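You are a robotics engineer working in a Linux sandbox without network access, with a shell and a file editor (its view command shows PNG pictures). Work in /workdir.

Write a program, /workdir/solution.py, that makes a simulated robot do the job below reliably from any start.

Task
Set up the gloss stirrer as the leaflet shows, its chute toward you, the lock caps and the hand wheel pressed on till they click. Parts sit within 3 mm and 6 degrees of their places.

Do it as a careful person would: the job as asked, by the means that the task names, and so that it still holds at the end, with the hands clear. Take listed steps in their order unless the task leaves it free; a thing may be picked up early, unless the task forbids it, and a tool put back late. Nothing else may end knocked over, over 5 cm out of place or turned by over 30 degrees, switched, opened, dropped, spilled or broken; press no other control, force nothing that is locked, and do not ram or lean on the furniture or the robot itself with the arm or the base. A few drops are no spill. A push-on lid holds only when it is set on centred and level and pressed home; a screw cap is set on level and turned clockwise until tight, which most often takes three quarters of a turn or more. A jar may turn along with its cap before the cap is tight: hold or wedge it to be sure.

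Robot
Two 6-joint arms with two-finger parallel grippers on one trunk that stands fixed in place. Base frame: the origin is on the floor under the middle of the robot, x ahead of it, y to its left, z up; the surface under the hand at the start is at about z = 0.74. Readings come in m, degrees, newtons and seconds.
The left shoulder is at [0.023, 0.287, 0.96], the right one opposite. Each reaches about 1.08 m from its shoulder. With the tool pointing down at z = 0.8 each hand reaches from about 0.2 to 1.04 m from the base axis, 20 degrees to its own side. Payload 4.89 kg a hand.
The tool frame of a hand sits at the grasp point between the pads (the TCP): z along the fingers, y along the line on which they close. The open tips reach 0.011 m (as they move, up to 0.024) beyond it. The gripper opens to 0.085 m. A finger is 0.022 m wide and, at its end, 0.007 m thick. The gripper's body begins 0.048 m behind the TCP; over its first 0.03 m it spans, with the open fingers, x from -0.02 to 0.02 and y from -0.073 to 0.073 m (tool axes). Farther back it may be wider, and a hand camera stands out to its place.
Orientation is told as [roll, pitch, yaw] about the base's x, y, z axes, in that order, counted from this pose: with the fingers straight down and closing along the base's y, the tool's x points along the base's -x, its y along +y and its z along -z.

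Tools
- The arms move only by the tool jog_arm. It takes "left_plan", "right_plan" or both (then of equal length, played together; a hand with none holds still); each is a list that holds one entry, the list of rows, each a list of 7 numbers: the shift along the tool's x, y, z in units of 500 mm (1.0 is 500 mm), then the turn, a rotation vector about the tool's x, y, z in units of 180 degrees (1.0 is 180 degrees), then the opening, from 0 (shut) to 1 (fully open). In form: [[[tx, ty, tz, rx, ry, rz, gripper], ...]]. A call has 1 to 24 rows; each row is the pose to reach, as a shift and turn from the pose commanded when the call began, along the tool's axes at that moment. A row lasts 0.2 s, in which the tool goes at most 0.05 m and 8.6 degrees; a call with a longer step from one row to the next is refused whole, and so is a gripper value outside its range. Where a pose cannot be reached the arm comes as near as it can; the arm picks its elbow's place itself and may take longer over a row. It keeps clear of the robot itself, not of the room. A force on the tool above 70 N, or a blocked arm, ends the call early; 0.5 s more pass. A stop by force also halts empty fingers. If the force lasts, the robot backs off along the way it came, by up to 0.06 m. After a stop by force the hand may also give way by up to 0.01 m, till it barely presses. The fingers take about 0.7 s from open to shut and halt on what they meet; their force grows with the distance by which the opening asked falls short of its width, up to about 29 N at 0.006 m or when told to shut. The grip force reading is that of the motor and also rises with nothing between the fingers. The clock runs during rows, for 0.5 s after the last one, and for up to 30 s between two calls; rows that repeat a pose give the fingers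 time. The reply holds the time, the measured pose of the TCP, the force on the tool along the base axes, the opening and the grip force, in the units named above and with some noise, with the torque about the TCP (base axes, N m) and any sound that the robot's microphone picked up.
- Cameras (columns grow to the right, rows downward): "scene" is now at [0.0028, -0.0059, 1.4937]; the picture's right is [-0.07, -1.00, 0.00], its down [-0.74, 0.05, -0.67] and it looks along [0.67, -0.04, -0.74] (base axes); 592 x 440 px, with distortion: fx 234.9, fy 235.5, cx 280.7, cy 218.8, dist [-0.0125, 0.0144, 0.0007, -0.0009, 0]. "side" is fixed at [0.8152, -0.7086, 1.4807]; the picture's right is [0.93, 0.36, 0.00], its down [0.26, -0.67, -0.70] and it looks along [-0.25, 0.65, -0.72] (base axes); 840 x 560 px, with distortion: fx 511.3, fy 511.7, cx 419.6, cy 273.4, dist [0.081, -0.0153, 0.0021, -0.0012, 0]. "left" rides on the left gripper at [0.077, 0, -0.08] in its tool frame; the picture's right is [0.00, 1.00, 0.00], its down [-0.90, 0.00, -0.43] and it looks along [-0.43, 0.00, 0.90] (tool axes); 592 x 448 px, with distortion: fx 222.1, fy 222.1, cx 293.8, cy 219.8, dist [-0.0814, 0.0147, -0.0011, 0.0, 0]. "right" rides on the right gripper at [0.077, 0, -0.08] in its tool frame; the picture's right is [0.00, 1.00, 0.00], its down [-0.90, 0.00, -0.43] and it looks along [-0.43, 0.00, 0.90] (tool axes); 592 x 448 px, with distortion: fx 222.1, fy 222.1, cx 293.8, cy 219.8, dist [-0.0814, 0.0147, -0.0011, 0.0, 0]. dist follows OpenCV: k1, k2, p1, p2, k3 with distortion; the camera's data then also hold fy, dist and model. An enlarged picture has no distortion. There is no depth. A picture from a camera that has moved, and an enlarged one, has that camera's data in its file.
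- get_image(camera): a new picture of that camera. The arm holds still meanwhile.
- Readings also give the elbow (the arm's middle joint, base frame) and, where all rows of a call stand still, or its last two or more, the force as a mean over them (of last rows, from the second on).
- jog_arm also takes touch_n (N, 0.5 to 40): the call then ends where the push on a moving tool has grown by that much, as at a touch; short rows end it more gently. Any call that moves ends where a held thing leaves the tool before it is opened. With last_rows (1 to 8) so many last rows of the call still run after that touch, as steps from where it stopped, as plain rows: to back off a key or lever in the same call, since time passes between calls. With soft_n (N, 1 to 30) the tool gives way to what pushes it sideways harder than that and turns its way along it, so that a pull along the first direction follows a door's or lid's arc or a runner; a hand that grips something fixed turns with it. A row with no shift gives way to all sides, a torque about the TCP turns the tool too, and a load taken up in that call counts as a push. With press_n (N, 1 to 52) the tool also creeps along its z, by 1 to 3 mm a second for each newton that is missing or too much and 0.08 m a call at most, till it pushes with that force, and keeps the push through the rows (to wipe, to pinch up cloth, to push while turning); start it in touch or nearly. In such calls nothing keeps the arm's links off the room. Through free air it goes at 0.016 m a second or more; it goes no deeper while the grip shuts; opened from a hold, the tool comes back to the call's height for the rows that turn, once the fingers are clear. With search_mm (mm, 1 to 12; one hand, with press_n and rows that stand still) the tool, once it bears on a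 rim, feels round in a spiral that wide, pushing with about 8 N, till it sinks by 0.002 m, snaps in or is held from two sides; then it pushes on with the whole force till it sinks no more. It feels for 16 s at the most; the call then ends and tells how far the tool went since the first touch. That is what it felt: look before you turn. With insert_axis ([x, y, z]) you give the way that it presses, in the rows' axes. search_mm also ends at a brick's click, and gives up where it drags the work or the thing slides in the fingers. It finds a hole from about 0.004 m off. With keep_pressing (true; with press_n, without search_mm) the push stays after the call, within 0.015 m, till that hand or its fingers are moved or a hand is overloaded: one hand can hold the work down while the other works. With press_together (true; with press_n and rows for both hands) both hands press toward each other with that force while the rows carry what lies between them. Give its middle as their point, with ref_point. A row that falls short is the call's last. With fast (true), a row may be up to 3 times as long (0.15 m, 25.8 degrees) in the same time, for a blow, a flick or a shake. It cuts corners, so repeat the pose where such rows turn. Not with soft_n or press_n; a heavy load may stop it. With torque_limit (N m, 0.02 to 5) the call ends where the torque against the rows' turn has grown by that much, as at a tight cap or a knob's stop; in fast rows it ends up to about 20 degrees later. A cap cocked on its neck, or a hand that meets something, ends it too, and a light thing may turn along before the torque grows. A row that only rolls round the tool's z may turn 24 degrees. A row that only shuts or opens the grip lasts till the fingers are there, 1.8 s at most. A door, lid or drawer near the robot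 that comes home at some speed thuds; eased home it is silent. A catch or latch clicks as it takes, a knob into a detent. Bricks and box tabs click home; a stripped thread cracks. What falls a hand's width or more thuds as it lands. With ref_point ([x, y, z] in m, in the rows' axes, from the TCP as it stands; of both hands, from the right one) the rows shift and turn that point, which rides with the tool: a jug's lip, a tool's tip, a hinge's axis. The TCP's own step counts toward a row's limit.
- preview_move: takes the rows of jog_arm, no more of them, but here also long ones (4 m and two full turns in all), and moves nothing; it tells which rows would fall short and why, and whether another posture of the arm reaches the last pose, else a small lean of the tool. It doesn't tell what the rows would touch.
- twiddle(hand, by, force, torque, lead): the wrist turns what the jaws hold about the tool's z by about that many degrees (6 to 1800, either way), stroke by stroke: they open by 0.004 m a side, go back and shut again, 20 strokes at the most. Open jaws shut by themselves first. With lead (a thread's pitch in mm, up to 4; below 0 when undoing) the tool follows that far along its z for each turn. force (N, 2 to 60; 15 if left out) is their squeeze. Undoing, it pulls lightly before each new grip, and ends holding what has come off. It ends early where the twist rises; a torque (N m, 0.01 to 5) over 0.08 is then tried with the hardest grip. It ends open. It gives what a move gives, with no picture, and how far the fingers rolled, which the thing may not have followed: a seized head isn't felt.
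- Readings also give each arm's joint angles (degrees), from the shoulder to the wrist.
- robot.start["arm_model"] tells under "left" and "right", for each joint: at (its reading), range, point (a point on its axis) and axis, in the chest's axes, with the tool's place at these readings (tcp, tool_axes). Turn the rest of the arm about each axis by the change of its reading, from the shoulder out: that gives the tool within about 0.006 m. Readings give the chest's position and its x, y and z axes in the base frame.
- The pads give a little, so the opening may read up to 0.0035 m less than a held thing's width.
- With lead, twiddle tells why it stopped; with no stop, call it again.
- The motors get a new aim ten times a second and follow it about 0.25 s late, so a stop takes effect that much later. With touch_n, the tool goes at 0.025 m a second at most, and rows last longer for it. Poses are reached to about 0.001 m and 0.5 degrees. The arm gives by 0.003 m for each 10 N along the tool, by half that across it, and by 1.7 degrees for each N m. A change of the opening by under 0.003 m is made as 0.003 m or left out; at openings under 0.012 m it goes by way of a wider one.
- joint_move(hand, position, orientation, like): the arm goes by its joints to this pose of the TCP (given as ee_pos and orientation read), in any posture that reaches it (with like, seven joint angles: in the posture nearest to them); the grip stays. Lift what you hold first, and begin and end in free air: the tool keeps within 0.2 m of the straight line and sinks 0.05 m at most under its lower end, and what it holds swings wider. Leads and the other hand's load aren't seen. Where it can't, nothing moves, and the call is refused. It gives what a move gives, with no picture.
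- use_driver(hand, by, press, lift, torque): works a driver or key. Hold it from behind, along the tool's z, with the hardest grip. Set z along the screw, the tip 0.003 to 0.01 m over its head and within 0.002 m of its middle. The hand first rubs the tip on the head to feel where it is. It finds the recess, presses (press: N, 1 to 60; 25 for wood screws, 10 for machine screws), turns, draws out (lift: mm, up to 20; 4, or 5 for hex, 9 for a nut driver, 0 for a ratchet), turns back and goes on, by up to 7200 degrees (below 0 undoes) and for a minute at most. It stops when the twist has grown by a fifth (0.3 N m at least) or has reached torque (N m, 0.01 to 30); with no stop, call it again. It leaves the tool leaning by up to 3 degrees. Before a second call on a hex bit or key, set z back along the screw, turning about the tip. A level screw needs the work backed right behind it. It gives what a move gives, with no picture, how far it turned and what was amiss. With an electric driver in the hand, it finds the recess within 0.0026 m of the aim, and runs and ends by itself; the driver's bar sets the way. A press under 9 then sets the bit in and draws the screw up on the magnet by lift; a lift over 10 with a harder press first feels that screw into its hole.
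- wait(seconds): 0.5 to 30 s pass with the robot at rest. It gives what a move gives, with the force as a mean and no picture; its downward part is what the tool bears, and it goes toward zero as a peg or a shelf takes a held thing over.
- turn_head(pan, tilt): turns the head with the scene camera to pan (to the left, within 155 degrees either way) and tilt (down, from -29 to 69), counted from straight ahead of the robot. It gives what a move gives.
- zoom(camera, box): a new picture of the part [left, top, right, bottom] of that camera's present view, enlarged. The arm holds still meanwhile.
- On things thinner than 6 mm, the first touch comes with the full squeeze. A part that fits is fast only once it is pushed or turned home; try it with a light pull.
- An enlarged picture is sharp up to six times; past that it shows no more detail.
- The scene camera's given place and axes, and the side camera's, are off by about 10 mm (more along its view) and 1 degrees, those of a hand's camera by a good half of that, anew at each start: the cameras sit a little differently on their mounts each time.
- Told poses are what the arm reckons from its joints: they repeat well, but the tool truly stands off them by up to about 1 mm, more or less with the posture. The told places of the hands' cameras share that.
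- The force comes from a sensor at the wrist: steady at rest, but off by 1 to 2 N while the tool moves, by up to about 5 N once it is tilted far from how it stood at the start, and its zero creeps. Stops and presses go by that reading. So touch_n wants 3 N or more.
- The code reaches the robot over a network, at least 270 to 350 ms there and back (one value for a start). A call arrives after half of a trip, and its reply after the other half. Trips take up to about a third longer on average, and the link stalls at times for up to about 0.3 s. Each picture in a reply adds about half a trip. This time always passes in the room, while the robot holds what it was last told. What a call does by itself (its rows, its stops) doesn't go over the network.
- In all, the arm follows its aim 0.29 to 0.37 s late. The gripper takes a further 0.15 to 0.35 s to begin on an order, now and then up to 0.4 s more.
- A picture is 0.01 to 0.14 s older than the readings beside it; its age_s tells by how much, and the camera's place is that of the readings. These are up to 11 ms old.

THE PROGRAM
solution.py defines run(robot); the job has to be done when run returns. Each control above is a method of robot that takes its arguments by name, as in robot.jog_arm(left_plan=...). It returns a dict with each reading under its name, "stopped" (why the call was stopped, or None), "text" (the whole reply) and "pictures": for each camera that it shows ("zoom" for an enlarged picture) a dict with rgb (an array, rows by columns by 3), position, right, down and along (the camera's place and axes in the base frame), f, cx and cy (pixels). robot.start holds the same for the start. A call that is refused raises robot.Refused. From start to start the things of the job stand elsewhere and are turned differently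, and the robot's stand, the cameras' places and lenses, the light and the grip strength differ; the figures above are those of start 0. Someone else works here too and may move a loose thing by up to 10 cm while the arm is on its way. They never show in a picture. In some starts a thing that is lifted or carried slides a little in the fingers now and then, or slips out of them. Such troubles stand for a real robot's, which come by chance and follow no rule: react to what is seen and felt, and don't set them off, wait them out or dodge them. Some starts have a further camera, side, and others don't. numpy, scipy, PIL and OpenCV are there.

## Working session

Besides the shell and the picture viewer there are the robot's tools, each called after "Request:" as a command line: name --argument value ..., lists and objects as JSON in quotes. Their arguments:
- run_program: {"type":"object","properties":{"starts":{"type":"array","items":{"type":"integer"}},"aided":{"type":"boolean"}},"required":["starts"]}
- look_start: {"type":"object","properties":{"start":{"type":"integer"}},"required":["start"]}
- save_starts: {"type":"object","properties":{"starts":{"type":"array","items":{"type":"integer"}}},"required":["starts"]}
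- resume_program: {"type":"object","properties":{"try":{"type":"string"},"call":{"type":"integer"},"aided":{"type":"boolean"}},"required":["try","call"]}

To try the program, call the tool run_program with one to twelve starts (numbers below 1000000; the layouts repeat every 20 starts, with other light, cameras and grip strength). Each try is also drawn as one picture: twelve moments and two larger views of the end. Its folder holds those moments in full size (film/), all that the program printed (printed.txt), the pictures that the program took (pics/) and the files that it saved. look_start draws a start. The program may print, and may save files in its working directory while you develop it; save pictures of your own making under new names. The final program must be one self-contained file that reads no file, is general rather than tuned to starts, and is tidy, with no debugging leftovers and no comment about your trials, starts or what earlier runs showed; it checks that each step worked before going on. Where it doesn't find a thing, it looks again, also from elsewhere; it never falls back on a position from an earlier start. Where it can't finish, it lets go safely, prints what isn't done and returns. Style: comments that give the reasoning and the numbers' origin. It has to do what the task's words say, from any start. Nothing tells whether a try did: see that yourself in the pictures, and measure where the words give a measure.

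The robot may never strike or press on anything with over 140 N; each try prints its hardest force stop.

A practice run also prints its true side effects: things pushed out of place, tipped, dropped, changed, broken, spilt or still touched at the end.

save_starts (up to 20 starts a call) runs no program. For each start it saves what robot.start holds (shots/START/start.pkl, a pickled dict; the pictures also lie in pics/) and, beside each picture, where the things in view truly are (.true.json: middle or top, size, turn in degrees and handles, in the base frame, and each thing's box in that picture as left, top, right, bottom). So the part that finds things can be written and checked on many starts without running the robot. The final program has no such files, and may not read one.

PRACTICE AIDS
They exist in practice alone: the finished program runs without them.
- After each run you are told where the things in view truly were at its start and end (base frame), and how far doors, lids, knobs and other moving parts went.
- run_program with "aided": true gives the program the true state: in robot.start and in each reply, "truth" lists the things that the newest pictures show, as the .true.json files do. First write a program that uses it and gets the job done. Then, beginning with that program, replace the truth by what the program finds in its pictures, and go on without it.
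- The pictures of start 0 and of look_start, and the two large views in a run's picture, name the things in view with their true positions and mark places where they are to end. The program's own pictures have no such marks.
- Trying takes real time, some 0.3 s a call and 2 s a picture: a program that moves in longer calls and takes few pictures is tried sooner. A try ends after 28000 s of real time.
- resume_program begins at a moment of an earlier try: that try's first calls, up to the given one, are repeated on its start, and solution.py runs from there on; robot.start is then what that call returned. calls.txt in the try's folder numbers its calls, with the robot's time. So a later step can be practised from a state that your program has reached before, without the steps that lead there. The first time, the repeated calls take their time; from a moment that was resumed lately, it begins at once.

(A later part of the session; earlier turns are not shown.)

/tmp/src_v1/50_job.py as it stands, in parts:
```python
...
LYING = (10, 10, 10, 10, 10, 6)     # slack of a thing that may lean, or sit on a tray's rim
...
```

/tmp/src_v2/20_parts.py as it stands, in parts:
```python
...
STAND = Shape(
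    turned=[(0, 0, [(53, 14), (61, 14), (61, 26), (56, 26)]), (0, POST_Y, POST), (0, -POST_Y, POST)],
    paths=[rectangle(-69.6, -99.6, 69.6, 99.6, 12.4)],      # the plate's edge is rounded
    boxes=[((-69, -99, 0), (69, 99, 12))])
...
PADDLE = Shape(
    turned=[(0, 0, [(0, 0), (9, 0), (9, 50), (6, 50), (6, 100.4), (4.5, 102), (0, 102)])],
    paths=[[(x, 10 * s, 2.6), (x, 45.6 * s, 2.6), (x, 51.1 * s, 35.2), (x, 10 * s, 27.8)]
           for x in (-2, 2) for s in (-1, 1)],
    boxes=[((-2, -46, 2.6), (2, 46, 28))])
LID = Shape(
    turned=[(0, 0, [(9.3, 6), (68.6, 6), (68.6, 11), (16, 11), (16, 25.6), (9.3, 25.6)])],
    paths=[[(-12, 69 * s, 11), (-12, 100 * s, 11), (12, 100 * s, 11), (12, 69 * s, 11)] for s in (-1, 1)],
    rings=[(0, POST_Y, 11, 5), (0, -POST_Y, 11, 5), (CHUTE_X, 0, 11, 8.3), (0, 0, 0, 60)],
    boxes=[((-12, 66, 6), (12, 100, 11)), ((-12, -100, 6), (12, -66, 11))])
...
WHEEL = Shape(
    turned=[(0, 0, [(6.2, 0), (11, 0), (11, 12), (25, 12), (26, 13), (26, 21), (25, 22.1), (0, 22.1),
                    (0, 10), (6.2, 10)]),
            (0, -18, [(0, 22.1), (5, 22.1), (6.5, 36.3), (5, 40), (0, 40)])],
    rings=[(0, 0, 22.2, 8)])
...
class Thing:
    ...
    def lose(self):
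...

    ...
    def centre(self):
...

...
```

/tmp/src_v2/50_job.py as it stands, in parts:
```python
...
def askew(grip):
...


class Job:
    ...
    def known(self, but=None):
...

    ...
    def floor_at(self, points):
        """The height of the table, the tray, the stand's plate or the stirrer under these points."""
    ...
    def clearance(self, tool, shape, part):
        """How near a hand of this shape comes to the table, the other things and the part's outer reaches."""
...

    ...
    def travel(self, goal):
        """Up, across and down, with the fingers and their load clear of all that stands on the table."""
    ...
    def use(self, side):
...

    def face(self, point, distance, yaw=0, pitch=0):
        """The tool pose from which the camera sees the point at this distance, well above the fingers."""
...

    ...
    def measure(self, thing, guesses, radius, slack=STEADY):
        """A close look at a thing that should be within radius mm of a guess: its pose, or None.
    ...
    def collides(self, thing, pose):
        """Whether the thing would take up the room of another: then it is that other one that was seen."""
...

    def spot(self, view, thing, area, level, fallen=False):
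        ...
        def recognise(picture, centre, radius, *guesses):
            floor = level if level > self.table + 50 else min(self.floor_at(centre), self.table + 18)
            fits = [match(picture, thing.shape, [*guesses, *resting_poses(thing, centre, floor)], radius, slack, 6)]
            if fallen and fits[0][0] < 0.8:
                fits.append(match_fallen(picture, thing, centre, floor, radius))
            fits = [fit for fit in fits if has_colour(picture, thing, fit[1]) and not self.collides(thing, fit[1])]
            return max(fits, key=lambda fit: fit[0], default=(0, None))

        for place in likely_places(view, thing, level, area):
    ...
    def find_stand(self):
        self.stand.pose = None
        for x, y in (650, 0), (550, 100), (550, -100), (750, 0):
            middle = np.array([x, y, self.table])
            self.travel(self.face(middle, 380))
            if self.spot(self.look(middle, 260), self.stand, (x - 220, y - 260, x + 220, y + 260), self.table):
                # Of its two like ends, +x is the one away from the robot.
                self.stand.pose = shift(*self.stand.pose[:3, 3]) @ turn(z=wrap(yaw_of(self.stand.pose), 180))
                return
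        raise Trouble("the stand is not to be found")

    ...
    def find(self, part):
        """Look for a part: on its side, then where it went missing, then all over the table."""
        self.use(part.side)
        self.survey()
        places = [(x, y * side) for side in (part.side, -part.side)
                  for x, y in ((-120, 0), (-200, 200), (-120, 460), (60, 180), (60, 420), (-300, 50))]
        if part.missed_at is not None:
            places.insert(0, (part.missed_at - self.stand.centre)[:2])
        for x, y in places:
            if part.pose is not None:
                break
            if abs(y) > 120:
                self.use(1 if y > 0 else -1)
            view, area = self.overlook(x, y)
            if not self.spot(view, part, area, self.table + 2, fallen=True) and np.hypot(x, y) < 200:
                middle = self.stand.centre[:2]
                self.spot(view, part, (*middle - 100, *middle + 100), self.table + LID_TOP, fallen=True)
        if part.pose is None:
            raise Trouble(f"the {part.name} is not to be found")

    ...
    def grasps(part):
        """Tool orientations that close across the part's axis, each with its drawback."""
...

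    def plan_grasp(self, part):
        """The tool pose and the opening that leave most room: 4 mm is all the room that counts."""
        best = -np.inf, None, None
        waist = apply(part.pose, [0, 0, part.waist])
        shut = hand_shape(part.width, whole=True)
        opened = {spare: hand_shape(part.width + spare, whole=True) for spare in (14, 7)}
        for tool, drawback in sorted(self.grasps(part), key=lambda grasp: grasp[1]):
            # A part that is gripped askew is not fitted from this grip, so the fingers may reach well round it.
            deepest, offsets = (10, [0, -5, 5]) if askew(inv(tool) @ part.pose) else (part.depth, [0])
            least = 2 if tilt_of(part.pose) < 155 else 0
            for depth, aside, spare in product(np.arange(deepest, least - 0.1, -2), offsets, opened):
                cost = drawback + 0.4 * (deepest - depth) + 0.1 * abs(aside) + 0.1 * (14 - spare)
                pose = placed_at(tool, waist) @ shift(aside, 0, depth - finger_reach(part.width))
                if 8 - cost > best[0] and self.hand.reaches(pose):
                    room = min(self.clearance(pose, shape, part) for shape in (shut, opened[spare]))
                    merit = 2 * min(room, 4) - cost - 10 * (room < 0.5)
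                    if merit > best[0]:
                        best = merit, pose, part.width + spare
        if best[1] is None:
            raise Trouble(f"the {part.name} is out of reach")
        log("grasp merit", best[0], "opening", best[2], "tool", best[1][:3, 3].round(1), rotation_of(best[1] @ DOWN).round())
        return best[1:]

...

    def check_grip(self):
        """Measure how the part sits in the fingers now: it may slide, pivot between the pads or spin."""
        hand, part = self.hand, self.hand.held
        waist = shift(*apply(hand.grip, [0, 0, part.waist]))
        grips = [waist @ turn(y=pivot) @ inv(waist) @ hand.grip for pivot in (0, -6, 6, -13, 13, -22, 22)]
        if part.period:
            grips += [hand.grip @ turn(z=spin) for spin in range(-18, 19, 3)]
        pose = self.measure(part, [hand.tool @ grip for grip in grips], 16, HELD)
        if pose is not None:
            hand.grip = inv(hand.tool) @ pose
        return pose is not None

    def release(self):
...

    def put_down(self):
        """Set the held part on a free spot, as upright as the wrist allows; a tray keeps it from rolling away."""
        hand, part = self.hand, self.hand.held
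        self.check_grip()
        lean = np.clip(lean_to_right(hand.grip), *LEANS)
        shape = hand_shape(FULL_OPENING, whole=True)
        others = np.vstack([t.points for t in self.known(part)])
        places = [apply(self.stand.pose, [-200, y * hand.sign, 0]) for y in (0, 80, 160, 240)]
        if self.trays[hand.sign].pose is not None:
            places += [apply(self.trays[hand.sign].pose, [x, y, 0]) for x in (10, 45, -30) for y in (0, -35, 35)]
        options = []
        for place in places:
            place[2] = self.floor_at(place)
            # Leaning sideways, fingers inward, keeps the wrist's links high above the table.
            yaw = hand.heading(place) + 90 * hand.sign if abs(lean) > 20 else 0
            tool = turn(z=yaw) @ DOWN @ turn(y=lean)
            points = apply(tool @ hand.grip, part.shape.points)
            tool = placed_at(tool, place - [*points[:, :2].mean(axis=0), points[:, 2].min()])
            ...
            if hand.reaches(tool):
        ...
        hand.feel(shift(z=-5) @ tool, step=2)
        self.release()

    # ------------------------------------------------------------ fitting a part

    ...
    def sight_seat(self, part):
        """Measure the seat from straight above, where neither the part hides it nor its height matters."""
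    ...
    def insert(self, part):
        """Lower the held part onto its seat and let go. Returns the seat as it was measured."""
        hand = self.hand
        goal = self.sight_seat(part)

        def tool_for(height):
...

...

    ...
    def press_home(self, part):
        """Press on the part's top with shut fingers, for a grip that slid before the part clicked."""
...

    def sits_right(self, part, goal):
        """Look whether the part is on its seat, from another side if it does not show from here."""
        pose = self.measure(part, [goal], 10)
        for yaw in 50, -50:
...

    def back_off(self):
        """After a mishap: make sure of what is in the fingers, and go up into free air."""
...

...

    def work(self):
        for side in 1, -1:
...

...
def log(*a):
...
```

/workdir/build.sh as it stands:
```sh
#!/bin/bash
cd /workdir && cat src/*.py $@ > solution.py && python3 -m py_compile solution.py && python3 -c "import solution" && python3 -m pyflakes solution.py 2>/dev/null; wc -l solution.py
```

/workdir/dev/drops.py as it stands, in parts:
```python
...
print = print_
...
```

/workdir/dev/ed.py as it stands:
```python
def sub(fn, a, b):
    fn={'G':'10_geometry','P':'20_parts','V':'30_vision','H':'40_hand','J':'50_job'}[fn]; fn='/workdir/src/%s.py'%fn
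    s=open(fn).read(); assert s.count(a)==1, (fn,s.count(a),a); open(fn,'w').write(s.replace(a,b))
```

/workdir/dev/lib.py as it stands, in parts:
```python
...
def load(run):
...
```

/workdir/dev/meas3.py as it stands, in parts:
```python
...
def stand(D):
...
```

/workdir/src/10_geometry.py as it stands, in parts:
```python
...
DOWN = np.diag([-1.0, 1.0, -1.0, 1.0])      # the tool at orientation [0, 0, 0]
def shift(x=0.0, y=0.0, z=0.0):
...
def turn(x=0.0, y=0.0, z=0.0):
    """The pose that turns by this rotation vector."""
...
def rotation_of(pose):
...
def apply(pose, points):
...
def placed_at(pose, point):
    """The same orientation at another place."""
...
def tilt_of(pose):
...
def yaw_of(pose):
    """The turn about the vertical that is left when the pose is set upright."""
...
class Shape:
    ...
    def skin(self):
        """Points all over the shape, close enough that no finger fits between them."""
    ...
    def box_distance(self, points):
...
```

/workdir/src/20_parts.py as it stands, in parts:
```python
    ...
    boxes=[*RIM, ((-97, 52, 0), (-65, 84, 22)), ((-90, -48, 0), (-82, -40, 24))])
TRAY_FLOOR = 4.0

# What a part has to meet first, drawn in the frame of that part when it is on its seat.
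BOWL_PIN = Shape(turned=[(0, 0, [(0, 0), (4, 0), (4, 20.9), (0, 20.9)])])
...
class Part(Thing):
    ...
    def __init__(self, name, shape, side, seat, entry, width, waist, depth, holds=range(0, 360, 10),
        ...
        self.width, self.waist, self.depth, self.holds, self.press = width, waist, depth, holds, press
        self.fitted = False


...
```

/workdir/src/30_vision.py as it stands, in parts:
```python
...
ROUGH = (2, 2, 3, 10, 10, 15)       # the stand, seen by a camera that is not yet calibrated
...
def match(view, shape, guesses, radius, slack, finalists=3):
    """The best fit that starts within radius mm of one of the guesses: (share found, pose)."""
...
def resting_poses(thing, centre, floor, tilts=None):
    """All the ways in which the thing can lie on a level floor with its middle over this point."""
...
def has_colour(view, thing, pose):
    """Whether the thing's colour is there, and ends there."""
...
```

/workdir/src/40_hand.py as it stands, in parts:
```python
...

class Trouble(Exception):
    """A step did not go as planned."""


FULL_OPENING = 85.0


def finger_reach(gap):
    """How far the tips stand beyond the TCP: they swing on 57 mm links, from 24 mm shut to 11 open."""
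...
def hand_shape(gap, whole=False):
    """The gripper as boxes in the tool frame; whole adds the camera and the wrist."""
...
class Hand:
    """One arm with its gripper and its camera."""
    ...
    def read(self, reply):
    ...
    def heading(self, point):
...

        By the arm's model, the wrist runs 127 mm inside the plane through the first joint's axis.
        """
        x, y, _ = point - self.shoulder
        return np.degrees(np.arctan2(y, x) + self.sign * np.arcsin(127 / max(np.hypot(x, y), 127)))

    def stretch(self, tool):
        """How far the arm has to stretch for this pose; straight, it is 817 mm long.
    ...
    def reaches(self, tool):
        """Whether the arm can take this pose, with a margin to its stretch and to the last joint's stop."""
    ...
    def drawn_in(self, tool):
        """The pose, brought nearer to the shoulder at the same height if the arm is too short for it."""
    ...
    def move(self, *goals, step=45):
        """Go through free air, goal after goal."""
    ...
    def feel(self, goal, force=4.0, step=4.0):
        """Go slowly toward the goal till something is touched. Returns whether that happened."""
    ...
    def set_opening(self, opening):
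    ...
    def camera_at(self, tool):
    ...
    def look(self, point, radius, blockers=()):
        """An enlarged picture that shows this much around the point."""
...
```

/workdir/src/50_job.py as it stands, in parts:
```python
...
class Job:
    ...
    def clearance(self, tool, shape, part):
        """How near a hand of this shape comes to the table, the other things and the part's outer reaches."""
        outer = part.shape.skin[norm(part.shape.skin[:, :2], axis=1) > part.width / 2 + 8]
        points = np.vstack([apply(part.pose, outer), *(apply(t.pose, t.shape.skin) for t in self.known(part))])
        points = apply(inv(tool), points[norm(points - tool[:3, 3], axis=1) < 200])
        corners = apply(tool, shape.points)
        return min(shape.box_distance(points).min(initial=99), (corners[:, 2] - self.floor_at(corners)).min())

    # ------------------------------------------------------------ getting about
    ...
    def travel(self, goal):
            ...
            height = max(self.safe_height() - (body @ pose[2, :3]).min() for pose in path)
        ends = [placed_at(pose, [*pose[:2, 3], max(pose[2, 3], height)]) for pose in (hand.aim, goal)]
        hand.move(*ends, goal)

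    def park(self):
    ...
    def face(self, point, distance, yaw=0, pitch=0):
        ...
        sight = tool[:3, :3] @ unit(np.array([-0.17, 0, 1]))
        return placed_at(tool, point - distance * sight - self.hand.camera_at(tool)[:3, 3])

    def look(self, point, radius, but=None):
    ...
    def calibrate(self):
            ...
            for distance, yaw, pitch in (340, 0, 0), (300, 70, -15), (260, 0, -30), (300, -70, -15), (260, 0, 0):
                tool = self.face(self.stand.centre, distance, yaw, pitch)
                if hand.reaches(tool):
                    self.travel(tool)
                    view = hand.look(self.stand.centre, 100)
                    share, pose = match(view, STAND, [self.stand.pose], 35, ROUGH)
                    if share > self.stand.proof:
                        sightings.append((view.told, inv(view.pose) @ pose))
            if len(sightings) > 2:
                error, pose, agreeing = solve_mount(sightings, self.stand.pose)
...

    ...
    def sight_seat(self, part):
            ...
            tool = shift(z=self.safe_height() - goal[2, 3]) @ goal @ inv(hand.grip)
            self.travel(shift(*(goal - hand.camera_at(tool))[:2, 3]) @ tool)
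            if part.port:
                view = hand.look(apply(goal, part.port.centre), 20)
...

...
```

```bash
cd /workdir && python3 - <<'E'
exec(open('dev/ed.py').read())
sub('H','the wrist runs 127 mm inside','the wrist runs 134 mm inside')
sub('H','np.arcsin(127 / max(np.hypot(x, y), 127))','np.arcsin(134 / max(np.hypot(x, y), 134))')

sub('H','''class Trouble(Exception):
    """A step did not go as planned."""
''','''class Trouble(Exception):
    """A step did not go as planned."""


class DeadEnd(Trouble):
    """A trouble that another attempt will not mend."""
''')

# ---- leaflet, self clearance
sub('J','''        """How near a hand of this shape comes to the table, the other things and the part's outer reaches."""
        outer = part.shape.skin[norm(part.shape.skin[:, :2], axis=1) > part.width / 2 + 8]
        points = np.vstack([apply(part.pose, outer), *(apply(t.pose, t.shape.skin) for t in self.known(part))])
        points = apply(inv(tool), points[norm(points - tool[:3, 3], axis=1) < 200])
        corners = apply(tool, shape.points)
        return min(shape.box_distance(points).min(initial=99), (corners[:, 2] - self.floor_at(corners)).min())
''','''        """How near a hand of this shape comes to the table, the leaflet, the other things and the part's own reaches."""
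        def distance(points):
            near = points[norm(points - tool[:3, 3], axis=1) < 200]
            return shape.box_distance(apply(inv(tool), near)).min(initial=99)

        # The part's own place is the best known of all, so less room will do there.
        own = apply(part.pose, part.shape.skin[norm(part.shape.skin[:, :2], axis=1) > part.width / 2 + 1])
        others = np.vstack([apply(t.pose, t.shape.skin) for t in self.known(part)])
        corners = apply(tool, shape.points)
        before_leaflet = np.max(np.abs(apply(inv(self.leaflet), corners)) - LEAFLET, axis=1).min()
        return min(distance(own) + 2, distance(others), before_leaflet, (corners[:, 2] - self.floor_at(corners)).min())
''')
E
grep -n "leaflet" src/*.py; python3 - <<'E'
import json,glob,numpy as np
np.set_printoptions(suppress=True,precision=1,linewidth=200)
for k in range(20):
    T={}
    for f in glob.glob(f'/workdir/shots/{k}/pics/*.true.json')+glob.glob(f'/workdir/shots/{k}/*.true.json'):
        d=json.load(open(f)); d=d if isinstance(d,list) else d.get('things',d)
        for t in d: T[t['name']]=t
    l=T['stirrer leaflet']; s=T['stirrer stand']
    if k==0: print(l,s)
    print(k, np.array(l['centre'])*1000-np.array(s['centre'])*1000, np.array(l['size'])*1000, l.get('turn'), s.get('turn'))
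E
```

```text
src/20_parts.py:4:# has its origin in the middle of the part's foot; as the leaflet shows the stirrer, all the frames
src/20_parts.py:109:    """The parts in the order of the leaflet's steps 2 to 8; step 1, the stand, is in place."""
src/50_job.py:51:        """How near a hand of this shape comes to the table, the leaflet, the other things and the part's own reaches."""
src/50_job.py:60:        before_leaflet = np.max(np.abs(apply(inv(self.leaflet), corners)) - LEAFLET, axis=1).min()
src/50_job.py:61:        return min(distance(own) + 2, distance(others), before_leaflet, (corners[:, 2] - self.floor_at(corners)).min())
src/50_job.py:199:        far = min(middle[0] + 230, self.stand.pose[0, 3] + 190)     # the leaflet's pictures begin there
{'name': 'stirrer leaflet', 'centre': [0.988, -0.04, 0.873], 'size': [0.42, 0.193, 0.265], 'yaw': -90.0, 'tilt': 0, 'foot_top_z': [0.74, 1.005], 'box': [101, 299, 307, 456]} {'name': 'stirrer stand', 'centre': [0.688, -0.04, 0.789], 'size': [0.2, 0.14, 0.097], 'yaw': -90.0, 'tilt': 0, 'foot_top_z': [0.74, 0.837], 'box': [141, 201, 256, 263]}
0 [300.   0.  84.] [420. 193. 265.] None NoneTraceback (most recent call last):
  File "<stdin>", line 8, in <module>
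KeyError: 'stirrer leaflet'
```

```bash
cd /workdir && python3 - <<'E'
exec(open('dev/ed.py').read())
sub('J','''        before_leaflet = np.max(np.abs(apply(inv(self.leaflet), corners)) - LEAFLET, axis=1).min()
        return min(distance(own) + 2, distance(others), before_leaflet, (corners[:, 2] - self.floor_at(corners)).min())
''','''        to_leaflet = -apply(inv(shift(*self.stand.pose[:3, 3]) @ LEAFLET), corners)[:, 0]
        return min(distance(own) + 2, distance(others), *to_leaflet, *(corners[:, 2] - self.floor_at(corners)))
''')
sub('J','''        """How near a hand of this shape comes to the table, the leaflet, the other things and the part's own reaches."""''',
'''        """How near a hand of this shape comes to the table, the leaflet, the other things and the part's rim."""''')
sub('P','''TRAY_FLOOR = 4.0
''','''TRAY_FLOOR = 4.0
LEAFLET = shift(x=195) @ turn(y=30)     # it leans back on its prop behind the stand; its face is this frame's x = 0
''')
sub('J','''        far = min(middle[0] + 230, self.stand.pose[0, 3] + 190)     # the leaflet's pictures begin there
''','''        far = min(middle[0] + 230, self.stand.pose[0, 3] + LEAFLET[0, 3])       # its pictures would mislead
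''')

# ---- reach in travel / face / sight_seat
sub('J','''        ends = [placed_at(pose, [*pose[:2, 3], max(pose[2, 3], height)]) for pose in (hand.aim, goal)]
        hand.move(*ends, goal)
''','''        ends = [placed_at(pose, [*pose[:2, 3], max(pose[2, 3], height)]) for pose in (hand.aim, goal)]
        hand.move(*map(hand.drawn_in, ends), goal)
''')
sub('J','''        return placed_at(tool, point - distance * sight - self.hand.camera_at(tool)[:3, 3])
''','''        return self.hand.drawn_in(placed_at(tool, point - distance * sight - self.hand.camera_at(tool)[:3, 3]))
''')
sub('J','''                tool = self.face(self.stand.centre, distance, yaw, pitch)
                if hand.reaches(tool):
                    self.travel(tool)
                    view = hand.look(self.stand.centre, 100)
                    share, pose = match(view, STAND, [self.stand.pose], 35, ROUGH)
                    if share > self.stand.proof:
                        sightings.append((view.told, inv(view.pose) @ pose))
''','''                self.travel(self.face(self.stand.centre, distance, yaw, pitch))
                view = hand.look(self.stand.centre, 100)
                share, pose = match(view, STAND, [self.stand.pose], 35, ROUGH)
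                if share > self.stand.proof:
                    sightings.append((view.told, inv(view.pose) @ pose))
''')
sub('J','''            self.travel(shift(*(goal - hand.camera_at(tool))[:2, 3]) @ tool)
''','''            self.travel(hand.drawn_in(shift(*(goal - hand.camera_at(tool))[:2, 3]) @ tool))
''')
E
python3 - <<'E'
exec(open('/workdir/dev/lib.py').read())
import pickle
class R: start=pickle.load(open('/workdir/shots/7/start.pkl','rb'))
J=Job(R)
for st in (738,-40),(688,-90),(688,60),(588,110),(588,-40):
  for side in 1,-1:
    J.hand=h=J.hands[side]; c=np.array([*st,789.])
    out=[]
    for distance, yaw, pitch in (340, 0, 0), (300, 70, -15), (260, 0, -30), (300, -70, -15), (260, 0, 0):
        d=h.drawn_in; h.drawn_in=lambda t:t; t0=J.face(c,distance,yaw,pitch); del h.drawn_in
        t=J.face(c,distance,yaw,pitch)
        out.append('%4.0f/%3.0f%s'%(h.stretch(t0),norm((t-t0)[:3,3]),'' if h.reaches(t) else '!'))
    t=shift(st[0]+77,st[1],740+126+90)@DOWN
    print(st,side,out,'seat view',h.stretch(t).round(), norm((h.drawn_in(t)-t)[:3,3]))
print(len(LID.skin),len(STAND.skin),len(WHEEL.skin),len(PADDLE.skin))
E
```

```text
(738, -40) 1 [' 795/  0', ' 788/  0', ' 597/  0', ' 688/  0', ' 777/  0'] seat view 810.0 15.000000000000085
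(738, -40) -1 [' 757/  0', ' 654/  0', ' 547/  0', ' 741/  0', ' 738/  0'] seat view 772.0 0.0
(688, -90) 1 [' 785/  0', ' 787/  0', ' 598/  0', ' 673/  0', ' 766/  0'] seat view 796.0 0.0
(688, -90) -1 [' 696/  0', ' 594/  0', ' 479/  0', ' 675/  0', ' 674/  0'] seat view 708.0 0.0
(688, 60) 1 [' 709/  0', ' 692/  0', ' 497/  0', ' 605/  0', ' 687/  0'] seat view 721.0 0.0
(688, 60) -1 [' 768/  0', ' 658/  0', ' 576/  0', ' 766/  0', ' 748/  0'] seat view 780.0 0.0
(588, 110) 1 [' 610/  0', ' 592/  0', ' 392/  0', ' 504/  0', ' 583/  0'] seat view 615.0 0.0
(588, 110) -1 [' 727/  0', ' 612/  0', ' 553/  0', ' 739/  0', ' 705/  0'] seat view 733.0 0.0
(588, -40) 1 [' 686/  0', ' 689/  0', ' 498/  0', ' 571/  0', ' 661/  0'] seat view 691.0 0.0
(588, -40) -1 [' 642/  0', ' 532/  0', ' 439/  0', ' 635/  0', ' 616/  0'] seat view 647.0 0.0
2432 4054 1188 1021
```

```bash
cd /workdir && python3 - <<'E'
exec(open('dev/ed.py').read())

sub('P','''        self.fitted = False
''','''        self.goal = None            # its seat, as it was last measured
        self.bad_grasps = []        # tool poses at which the fingers were stopped or missed it
        self.fitted = False
''')

sub('J','''            fits = [fit for fit in fits if has_colour(picture, thing, fit[1]) and not self.collides(thing, fit[1])]
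            return max(fits, key=lambda fit: fit[0], default=(0, None))
''','''            # It may lie on top of another part, but neither hover nor sink into its floor.
            fits = [(share, pose) for share, pose in fits
                    if -slack[5] - 5 < apply(pose, thing.shape.points)[:, 2].min() - floor < 40
                    and has_colour(picture, thing, pose) and not self.collides(thing, pose)]
            return max(fits, key=lambda fit: fit[0], default=(0, None))
''')
sub('J','''        raise Trouble("the stand is not to be found")''','''        raise DeadEnd("the stand is not to be found")''')
sub('J','''            raise Trouble(f"the {part.name} is not to be found")''','''            raise DeadEnd(f"the {part.name} is not to be found")''')

a=open('src/50_job.py').read()
i=a.index('    def plan_grasp'); j=a.index('    def check_grip')
a=a[:i]+'''    def plan_grasp(self, part, hand):
        """The grasp that leaves most room, of which 4 mm is all that counts: (merit, tool pose, opening)."""
        best = -np.inf, None, None
        waist = apply(part.pose, [0, 0, part.waist])
        shut = hand_shape(part.width, whole=True)
        opened = {spare: hand_shape(part.width + spare, whole=True) for spare in (14, 7)}
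        for tool, drawback in sorted(self.grasps(part), key=lambda grasp: grasp[1]):
            # What stopped the fingers once may be a thing that is not known, so they had better come another way.
            drawback += sum(5 for bad in part.bad_grasps if abs(np.diag(inv(bad) @ tool)[1:3]).min() > 0.95)
            # A part that is gripped askew is not fitted from this grip, so the fingers may reach well round it.
            deepest, offsets = (10, [0, -5, 5]) if askew(inv(tool) @ part.pose) else (part.depth, [0])
            least = 2 if tilt_of(part.pose) < 155 else 0
            for depth, aside, spare in product(np.arange(deepest, least - 0.1, -2), offsets, opened):
                cost = drawback + 0.4 * (deepest - depth) + 0.1 * abs(aside) + 0.1 * (14 - spare)
                pose = placed_at(tool, waist) @ shift(aside, 0, depth - finger_reach(part.width))
                if 8 - cost > best[0] and hand.reaches(pose) and hand.reaches(pose @ shift(z=-70)):
                    room = min(self.clearance(pose, shape, part) for shape in (shut, opened[spare]))
                    merit = 2 * min(room, 4) - cost - 10 * (room < 0.5)
                    if merit > best[0]:
                        best = merit, pose, part.width + spare
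        log("grasp merit", hand.side, best[0], "opening", best[2], *(() if best[1] is None else (best[1][:3, 3].round(1), rotation_of(best[1] @ DOWN).round())))
        return best

    def aim_at(self, part):
        """Choose the hand and its grasp. Near the middle either hand may do, but a change has to pay."""
        offset = part.centre[1] - self.stand.centre[1]
        plans = {side: self.plan_grasp(part, hand) for side, hand in self.hands.items() if side * offset > -120}
        side = max(plans, key=lambda side: plans[side][0] + 3 * (side == self.hand.sign))
        if plans[side][1] is None:
            raise DeadEnd(f"the {part.name} is out of reach")
        self.use(side)
        _, tool, self.hand.opening = plans[side]
        return tool

    def hover(self, part):
        """Bring the open fingers over the part and measure it from there. Returns the grasp."""
        for _ in range(6):
            if part.pose is None:
                self.find(part)
            planned = self.aim_at(part)
            hand = self.hand
            above = part.points[:, 2].max() + 45 + finger_reach(hand.opening) - planned[2, 3]
            self.travel(hand.drawn_in(planned @ shift(z=-above)))
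            floor = self.floor_at(part.centre)
            level = shift(*part.pose[:2, 3], floor) @ turn(z=yaw_of(part.pose))
            guesses = [level, part.pose] if norm(level - part.pose) < 3 else [part.pose]
            pose = self.measure(part, guesses + resting_poses(part, part.centre, floor), 15, LYING)
            if pose is None:
                part.lose()
                continue
            part.pose = pose
            tool = self.aim_at(part)
            if hand is self.hand and norm((planned - tool)[:3, 3]) < 9 and norm(rotation_of(inv(planned) @ tool)) < 35:
                hand.move(tool @ shift(z=15 - above))
                return tool
        raise Trouble(f"the {part.name} is not seen clearly enough to grip it")

    def pick(self, part):
        tool = self.hover(part)
        hand, opening = self.hand, self.hand.opening
        part.bad_grasps.append(tool)
        if hand.feel(tool):
            if hand.tool[2, 3] - tool[2, 3] > 2.5:
                hand.move(hand.aim @ shift(z=-25), step=12)
                raise Trouble(f"the fingers met something on the way down to the {part.name}")
            hand.move(shift(z=1) @ hand.tool)
        hand.set_opening(0)
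        if not part.width - 5 < hand.gap < part.width + 3:
            hand.set_opening(max(opening, hand.gap + 8))
            raise Trouble(f"the fingers missed the {part.name}")
        part.bad_grasps.clear()
        grip = inv(hand.tool) @ part.pose
        hand.slipped = False
        hand.held, hand.grip = part, shift(y=-apply(grip, [0, 0, part.waist])[1]) @ grip    # the jaws centre it
        hand.move(shift(z=25) @ hand.aim, step=12)

'''+a[j:]
open('src/50_job.py','w').write(a)

sub('J','''        """Lower the held part onto its seat and let go. Returns the seat as it was measured."""
        hand = self.hand
        goal = self.sight_seat(part)
''','''        """Lower the held part onto its seat, press it on if it is to click, and let go."""
        hand = self.hand
        goal = part.goal = self.sight_seat(part)
''')
sub('J','''        self.release()
        return goal
''','''        self.release()
''')
sub('J','''    def sits_right(self, part, goal):
        """Look whether the part is on its seat, from another side if it does not show from here."""
''','''    def sits_right(self, part):
        """Look whether the part is on its seat, from another side if it does not show from here."""
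        goal = part.goal
''')
a=open('src/50_job.py').read()
i=a.index('    def back_off'); j=a.index('    def work')
a=a[:i]+'''    def confirm(self, part):
        """Make sure that the part is on. One that has clicked is locked, and is never pulled off again."""
        seated = self.sits_right(part)
        if seated and part.press and not self.hand.heard_click:
            self.press_home(part)
            seated = self.sits_right(part)
            if not self.hand.heard_click:
                print(f"The {part.name} was pressed on with 45 N, but no click was heard.")
        if not seated:
            if not self.hand.heard_click:
                raise Trouble(f"the {part.name} does not sit right")
            print(f"The {part.name} has clicked on, but does not show where it belongs.")
            part.pose = part.goal
        part.fitted = True

    def back_off(self):
        """After a mishap: make sure of what is in the fingers, and go up into free air."""
        hand = self.hand
        hand.set_opening(hand.opening)      # gives fingers that have lost their load the time to shut
        if hand.held and hand.heard_click:
            self.release()
        if hand.held and (hand.slipped or hand.gap < hand.held.width - 5):
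            part, hand.held = hand.held, None
            part.pose = hand.tool @ hand.grip
            off = part.pose[:3, 3] - (self.stand.pose @ part.seat)[:3, 3]
            if norm(off[:2]) < 4 and off[2] < part.entry + 15:      # it has most likely dropped onto its seat
                part.pose = shift(z=-off[2]) @ part.pose
            else:
                part.lose()
            if hand.gap > 2:        # they have caught it again somewhere: let it bear on something first
                hand.feel(placed_at(hand.aim, [*hand.aim[:2, 3], self.table + 30]))
                hand.set_opening(part.width + 10)
        hand.move(hand.drawn_in(shift(z=max(self.table + 200 - hand.tool[2, 3], 0)) @ hand.tool), step=20)

    def fit(self, part):
        """Take the part and put it on, going on from wherever a mishap leaves it."""
        for hand in self.hands.values():
            hand.heard_click = False
        failures = 0        # in a row with the same grip
        for _ in range(12):
            try:
                if failures:
                    self.back_off()
                if not (self.hand.heard_click and part.goal is not None):
                    if not self.hand.held:
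                        failures = 0
                        self.pick(part)
                    if failures > 1 or askew(self.hand.grip):
                        self.put_down()
                        continue
                    self.insert(part)
                return self.confirm(part)
            except DeadEnd:
                raise
            except Trouble as trouble:
                print(f"Trying again, as {trouble}.")
                failures += 1
        raise DeadEnd(f"the {part.name} could not be fitted")

'''+a[j:]
open('src/50_job.py','w').write(a)
E
cat > dev/drops.py <<'E'


# ======== development only: emulate a slip of each part, once, somewhere on its way
_DROP = {}
_play = Hand.play
def _dplay(self, poses, **options):
    part = self.held
    if _CALL[0] - _STATE.get('c0', 0) > 260 and not _STATE.get('over'):
        _STATE['over'] = True; raise DeadEnd('call budget')
    if part is not None and not options and (DROP_ONLY is None or part.name.split()[-1] in DROP_ONLY):
        left = _DROP.setdefault(part.name, _STATE['rng'].uniform(*DROP_RANGE))
        prev = self.aim
        for i, p in enumerate(poses):
            left -= norm((p - prev)[:3, 3]); prev = p
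            if left < 0 and _DROP[part.name] < 1e6:
                _DROP[part.name] = 1e9
                if i: _play(self, poses[:i])
                self.opening = self.gap + 7
                _play(self, poses[i:i + 2] + poses[i:i + 2][-1:] * 2)
                self.opening = 0
                log('DROP', part.name, (self.tool @ self.grip)[:3, 3].round())
                self.slipped = True
                return 'emulated: the held thing left the tool'
        _DROP[part.name] = left
    return _play(self, poses, **options)
Hand.play = _dplay
_fit = Job.fit
def _dfit(self, part):
    _STATE['c0'] = _CALL[0]
    try: _fit(self, part); log('FITTED', part.name, 'c%d' % (_CALL[0] - _STATE['c0']))
    except Trouble as t:
        _STATE['over'] = True
        log('FAILED', part.name, t); raise
Job.fit = _dfit
print = print_
DROP_ONLY, DROP_RANGE = None, (10, 560)
E
./build.sh dev/hook.py
```

```text
1451 solution.py
```

Request:
run_program --starts '[37,38,39,40,50,52,53]' --aided true

```text
start 37: the program ran to its end; ended at 505 s after 222 calls; force stops 0; side effects: none; picture: runs/016_start37/film.png
truly, at the start (base frame, m): stirrer bowl middle [0.636, 0.353, 0.777], turned -81.0 degrees; stirring paddle middle [0.509, 0.293, 0.795], turned -81.0 degrees; stirrer lid middle [0.652, -0.247, 0.757], turned -94.0 degrees; shaft bushing middle [0.524, -0.258, 0.754], turned -94.0 degrees; glitter chute middle [0.583, 0.241, 0.759], turned -161.0 degrees; lock cap middle [0.496, -0.321, 0.754], turned -94.0 degrees; lock cap middle [0.548, -0.325, 0.754], turned -94.0 degrees; hand wheel middle [0.537, -0.145, 0.764], turned -111.0 degrees; bowl tray middle [0.587, 0.345, 0.751], turned -81.0 degrees; stirrer stand middle [0.588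, 0.06, 0.789], turned -90.0 degrees; stirrer lid tray middle [0.6, -0.243, 0.746], turned -94.0 degrees; stirrer leaflet middle [0.877, 0.084, 0.873], turned -90.0 degrees
truly, at the end (base frame, m): stirrer bowl middle [0.588, 0.06, 0.787], turned -81.0 degrees; stirring paddle middle [0.589, 0.06, 0.809], turned -90.0 degrees; stirrer lid middle [0.588, 0.06, 0.827], turned -90.0 degrees; shaft bushing middle [0.589, 0.06, 0.838], turned -84.0 degrees; glitter chute middle [0.544, 0.061, 0.832], turned -162.0 degrees; lock cap middle [0.588, -0.023, 0.835], turned -94.0 degrees; lock cap middle [0.588, 0.143, 0.835], turned -94.0 degrees; hand wheel middle [0.589, 0.06, 0.869], turned -92.0 degrees; bowl tray middle [0.587, 0.345, 0.751], turned -81.0 degrees; stirrer lid tray middle [0.6, -0.243, 0.746], turned -94.0 degrees; dishtowel middle [0.624, 0.676, 0.759], its own corners [[0.597, 0.761, 0.743], [0.518, 0.603, 0.743], [0.712, 0.585, 0.743], [0.66, 0.812, 0.743]], 31% lying open
Trying again, as the fingers missed the bushing.
The stirrer is set up.

start 38: the program ran to its end; ended at 483 s after 206 calls; force stops 0; side effects: none; picture: runs/016_start38/film.png
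truly, at the start (base frame, m): stirrer bowl middle [0.745, 0.34, 0.777], turned -86.0 degrees; stirring paddle middle [0.614, 0.29, 0.795], turned -86.0 degrees; stirrer lid middle [0.76, -0.201, 0.757], turned -88.0 degrees; shaft bushing middle [0.634, -0.227, 0.754], turned -88.0 degrees; glitter chute middle [0.593, 0.439, 0.759], turned -140.0 degrees; lock cap middle [0.614, -0.293, 0.754], turned -88.0 degrees; lock cap middle [0.666, -0.29, 0.754], turned -88.0 degrees; hand wheel middle [0.515, -0.153, 0.76], turned 171.0 degrees; bowl tray middle [0.695, 0.336, 0.751], turned -86.0 degrees; stirrer lid tray middle [0.708, -0.203, 0.746], turned -88.0 degrees; stirrer stand middle [0.688, 0.06, 0.789], turned -90.0 degrees
truly, at the end (base frame, m): stirrer bowl middle [0.688, 0.06, 0.787], turned -85.0 degrees; stirring paddle middle [0.687, 0.06, 0.809], turned -90.0 degrees; stirrer lid middle [0.688, 0.06, 0.827], turned -90.0 degrees; shaft bushing middle [0.688, 0.06, 0.838], turned -88.0 degrees; glitter chute middle [0.644, 0.059, 0.832], turned -100.0 degrees; lock cap middle [0.688, -0.023, 0.835], turned -87.0 degrees; lock cap middle [0.688, 0.143, 0.835], turned -88.0 degrees; hand wheel middle [0.687, 0.06, 0.869], turned -90.0 degrees; bowl tray middle [0.695, 0.336, 0.751], turned -86.0 degrees
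The stirrer is set up.

start 39: the program ran to its end; ended at 538 s after 235 calls; force stops 0; side effects: none; picture: runs/016_start39/film.png
truly, at the start (base frame, m): stirrer bowl middle [0.632, 0.322, 0.777], turned -106.0 degrees; stirring paddle middle [0.492, 0.322, 0.795], turned -106.0 degrees; stirrer lid middle [0.664, -0.21, 0.757], turned -92.0 degrees; shaft bushing middle [0.537, -0.226, 0.754], turned -92.0 degrees; glitter chute middle [0.589, 0.485, 0.755], turned -104.0 degrees; lock cap middle [0.512, -0.29, 0.754], turned -92.0 degrees; lock cap middle [0.564, -0.292, 0.754], turned -92.0 degrees; hand wheel middle [0.389, -0.066, 0.76], turned 35.0 degrees; bowl tray middle [0.585, 0.336, 0.751], turned -106.0 degrees; stirrer lid tray middle [0.612, -0.208, 0.746], turned -92.0 degrees; stirrer stand middle [0.588, 0.06, 0.789], turned -90.0 degrees; stirrer leaflet middle [0.893, 0.102, 0.873], turned -90.0 degrees; dishtowel middle [0.624, 0.676, 0.759], its own corners [[0.597, 0.761, 0.743], [0.518, 0.603, 0.743], [0.712, 0.585, 0.743], [0.66, 0.812, 0.743]], 31% lying open
truly, at the end (base frame, m): stirrer bowl middle [0.589, 0.061, 0.787], turned -124.0 degrees; stirring paddle middle [0.589, 0.061, 0.809], turned -90.0 degrees; stirrer lid middle [0.588, 0.06, 0.827], turned -90.0 degrees; shaft bushing middle [0.589, 0.061, 0.838], turned -93.0 degrees; glitter chute middle [0.545, 0.061, 0.832], turned -164.0 degrees; lock cap middle [0.588, -0.023, 0.835], turned -93.0 degrees; lock cap middle [0.588, 0.143, 0.835], turned -92.0 degrees; hand wheel middle [0.589, 0.061, 0.869], turned -90.0 degrees; bowl tray middle [0.584, 0.336, 0.751], turned -106.0 degrees; dishtowel middle [0.624, 0.676, 0.759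], its own corners [[0.597, 0.761, 0.743], [0.518, 0.603, 0.743], [0.712, 0.585, 0.743], [0.66, 0.812, 0.743]], 31% lying open; stirrer lid tray middle [0.612, -0.208, 0.746], turned -92.0 degrees
Trying again, as the fingers met something on the way down to the bowl.
Trying again, as the right hand did not get where it should: stopped in row 5 (right hand): the held thing left the tool; the commanded pose is now the measured one.
The stirrer is set up.

start 40: the program ran to its end; ended at 462 s after 204 calls; force stops 0; side effects: none; picture: runs/016_start40/film.png
truly, at the start (base frame, m): stirrer bowl middle [0.774, 0.276, 0.777], turned -88.0 degrees; stirring paddle middle [0.641, 0.231, 0.795], turned -88.0 degrees; stirrer lid middle [0.755, -0.309, 0.757], turned -92.0 degrees; shaft bushing middle [0.627, -0.325, 0.754], turned -92.0 degrees; glitter chute middle [0.6, 0.313, 0.759], turned 93.0 degrees; lock cap middle [0.602, -0.39, 0.754], turned -92.0 degrees; lock cap middle [0.654, -0.391, 0.754], turned -92.0 degrees; hand wheel middle [0.512, -0.21, 0.76], turned 57.0 degrees; stirrer lid tray middle [0.703, -0.308, 0.746], turned -92.0 degrees; bowl tray middle [0.724, 0.274, 0.751], turned -88.0 degrees; stirrer stand middle [0.688, -0.04, 0.789], turned -90.0 degrees; stirrer leaflet middle [0.988, -0.04, 0.873], turned -90.0 degrees
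truly, at the end (base frame, m): stirrer bowl middle [0.689, -0.039, 0.787], turned -88.0 degrees; stirring paddle middle [0.689, -0.039, 0.809], turned -90.0 degrees; stirrer lid middle [0.689, -0.04, 0.827], turned -90.0 degrees; shaft bushing middle [0.689, -0.039, 0.838], turned -90.0 degrees; glitter chute middle [0.645, -0.039, 0.832], turned 94.0 degrees; lock cap middle [0.688, -0.123, 0.835], turned -92.0 degrees; lock cap middle [0.688, 0.043, 0.835], turned -92.0 degrees; hand wheel middle [0.689, -0.039, 0.869], turned -90.0 degrees; dishtowel middle [0.724, 0.576, 0.759], its own corners [[0.697, 0.661, 0.743], [0.617, 0.503, 0.743], [0.812, 0.485, 0.743], [0.76, 0.712, 0.743]], 31% lying open; stirrer lid tray middle [0.703, -0.308, 0.746], turned -92.0 degrees
The stirrer is set up.

start 50: the program ran to its end; ended at 467 s after 202 calls; force stops 0; side effects: none; picture: runs/016_start50/film.png
truly, at the start (base frame, m): stirrer bowl middle [0.647, 0.391, 0.777], turned -83.0 degrees; stirring paddle middle [0.518, 0.334, 0.795], turned -83.0 degrees; stirrer lid middle [0.666, -0.205, 0.757], turned -96.0 degrees; shaft bushing middle [0.538, -0.211, 0.754], turned -96.0 degrees; glitter chute middle [0.521, 0.515, 0.755], turned -33.0 degrees; lock cap middle [0.508, -0.273, 0.754], turned -96.0 degrees; lock cap middle [0.56, -0.279, 0.754], turned -96.0 degrees; hand wheel middle [0.503, -0.126, 0.764], turned -113.0 degrees; stirrer lid tray middle [0.615, -0.199, 0.746], turned -96.0 degrees; bowl tray middle [0.597, 0.385, 0.751], turned -83.0 degrees; stirrer stand middle [0.588, 0.11, 0.789], turned -90.0 degrees; dishtowel middle [0.624, 0.726, 0.759], its own corners [[0.597, 0.811, 0.743], [0.518, 0.653, 0.743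], [0.712, 0.635, 0.743], [0.66, 0.862, 0.743]], 31% lying open; stirrer leaflet middle [0.883, 0.122, 0.873], turned -91.0 degrees
truly, at the end (base frame, m): stirrer bowl middle [0.589, 0.11, 0.787], turned -83.0 degrees; stirring paddle middle [0.589, 0.11, 0.809], turned -90.0 degrees; stirrer lid middle [0.588, 0.11, 0.827], turned -90.0 degrees; shaft bushing middle [0.589, 0.11, 0.838], turned -95.0 degrees; glitter chute middle [0.544, 0.11, 0.832], turned -33.0 degrees; lock cap middle [0.588, 0.027, 0.835], turned -97.0 degrees; lock cap middle [0.588, 0.193, 0.835], turned -98.0 degrees; hand wheel middle [0.589, 0.11, 0.869], turned -90.0 degrees; bowl tray middle [0.597, 0.385, 0.751], turned -83.0 degrees; stirrer lid tray middle [0.615, -0.199, 0.746], turned -96.0 degrees; dishtowel middle [0.624, 0.726, 0.759], its own corners [[0.597, 0.811, 0.743], [0.518, 0.653, 0.743], [0.712, 0.635, 0.743], [0.66, 0.862, 0.743]], 31% lying open
The stirrer is set up.

start 52: the program ran to its end; ended at 480 s after 206 calls; force stops 0; side effects: none; picture: runs/016_start52/film.png
truly, at the start (base frame, m): stirrer bowl middle [0.751, 0.229, 0.777], turned -95.0 degrees; stirring paddle middle [0.613, 0.2, 0.795], turned -95.0 degrees; stirrer lid middle [0.76, -0.31, 0.757], turned -90.0 degrees; shaft bushing middle [0.633, -0.33, 0.754], turned -90.0 degrees; glitter chute middle [0.59, 0.337, 0.759], turned 135.0 degrees; lock cap middle [0.61, -0.395, 0.754], turned -90.0 degrees; lock cap middle [0.662, -0.395, 0.754], turned -90.0 degrees; hand wheel middle [0.519, -0.151, 0.76], turned 157.0 degrees; bowl tray middle [0.701, 0.233, 0.751], turned -95.0 degrees; stirrer lid tray middle [0.708, -0.31, 0.746], turned -90.0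 degrees; stirrer stand middle [0.688, -0.04, 0.789], turned -90.0 degrees; dishtowel middle [0.724, 0.576, 0.759], its own corners [[0.697, 0.661, 0.743], [0.618, 0.503, 0.743], [0.812, 0.485, 0.743], [0.76, 0.712, 0.743]], 31% lying open; stirrer leaflet middle [0.992, -0.024, 0.873], turned -90.0 degrees
truly, at the end (base frame, m): stirrer bowl middle [0.689, -0.04, 0.787], turned -95.0 degrees; stirring paddle middle [0.689, -0.04, 0.809], turned -90.0 degrees; stirrer lid middle [0.688, -0.04, 0.827], turned -90.0 degrees; shaft bushing middle [0.689, -0.04, 0.838], turned -90.0 degrees; glitter chute middle [0.645, -0.04, 0.832], turned 135.0 degrees; lock cap middle [0.688, -0.123, 0.835], turned -90.0 degrees; lock cap middle [0.688, 0.043, 0.835], turned -90.0 degrees; hand wheel middle [0.689, -0.04, 0.869], turned -90.0 degrees; dishtowel middle [0.724, 0.576, 0.759], its own corners [[0.697, 0.661, 0.743], [0.618, 0.503, 0.743], [0.812, 0.485, 0.743], [0.76, 0.712, 0.743]], 31% lying open; stirrer lid tray middle [0.708, -0.31, 0.746], turned -90.0 degrees
The stirrer is set up.

start 53: the program ran to its end; ended at 474 s after 200 calls; force stops 0; side effects: none; picture: runs/016_start53/film.png
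truly, at the start (base frame, m): stirrer bowl middle [0.652, 0.263, 0.777], turned -78.0 degrees; stirring paddle middle [0.529, 0.195, 0.795], turned -78.0 degrees; stirrer lid middle [0.664, -0.33, 0.757], turned -91.0 degrees; shaft bushing middle [0.537, -0.349, 0.754], turned -91.0 degrees; glitter chute middle [0.488, 0.373, 0.755], turned 147.0 degrees; lock cap middle [0.513, -0.414, 0.754], turned -91.0 degrees; lock cap middle [0.565, -0.414, 0.754], turned -91.0 degrees; hand wheel middle [0.391, -0.215, 0.76], turned -14.0 degrees; bowl tray middle [0.603, 0.252, 0.751], turned -78.0 degrees; stirrer lid tray middle [0.612, -0.33, 0.746], turned -91.0 degrees; stirrer leaflet middle [0.89, 0.029, 0.873], turned -93.0 degrees; dishtowel middle [0.624, 0.576, 0.759], its own corners [[0.597, 0.661, 0.743], [0.518, 0.503, 0.743], [0.712, 0.485, 0.743], [0.66, 0.712, 0.743]], 31% lying open; stirrer stand middle [0.588, -0.04, 0.789], turned -90.0 degrees
truly, at the end (base frame, m): stirrer bowl middle [0.588, -0.04, 0.787], turned -77.0 degrees; stirring paddle middle [0.588, -0.04, 0.809], turned -90.0 degrees; stirrer lid middle [0.588, -0.04, 0.827], turned -90.0 degrees; shaft bushing middle [0.588, -0.04, 0.838], turned -91.0 degrees; glitter chute middle [0.544, -0.041, 0.832], turned -136.0 degrees; lock cap middle [0.588, -0.123, 0.835], turned -91.0 degrees; lock cap middle [0.588, 0.043, 0.835], turned -90.0 degrees; hand wheel middle [0.588, -0.04, 0.869], turned -90.0 degrees; dishtowel middle [0.624, 0.576, 0.759], its own corners [[0.597, 0.661, 0.743], [0.518, 0.503, 0.743], [0.712, 0.485, 0.743], [0.66, 0.712, 0.743]], 31% lying open; stirrer lid tray middle [0.612, -0.33, 0.746], turned -91.0 degrees; bowl tray middle [0.603, 0.252, 0.751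], turned -78.0 degrees
The stirrer is set up.
```

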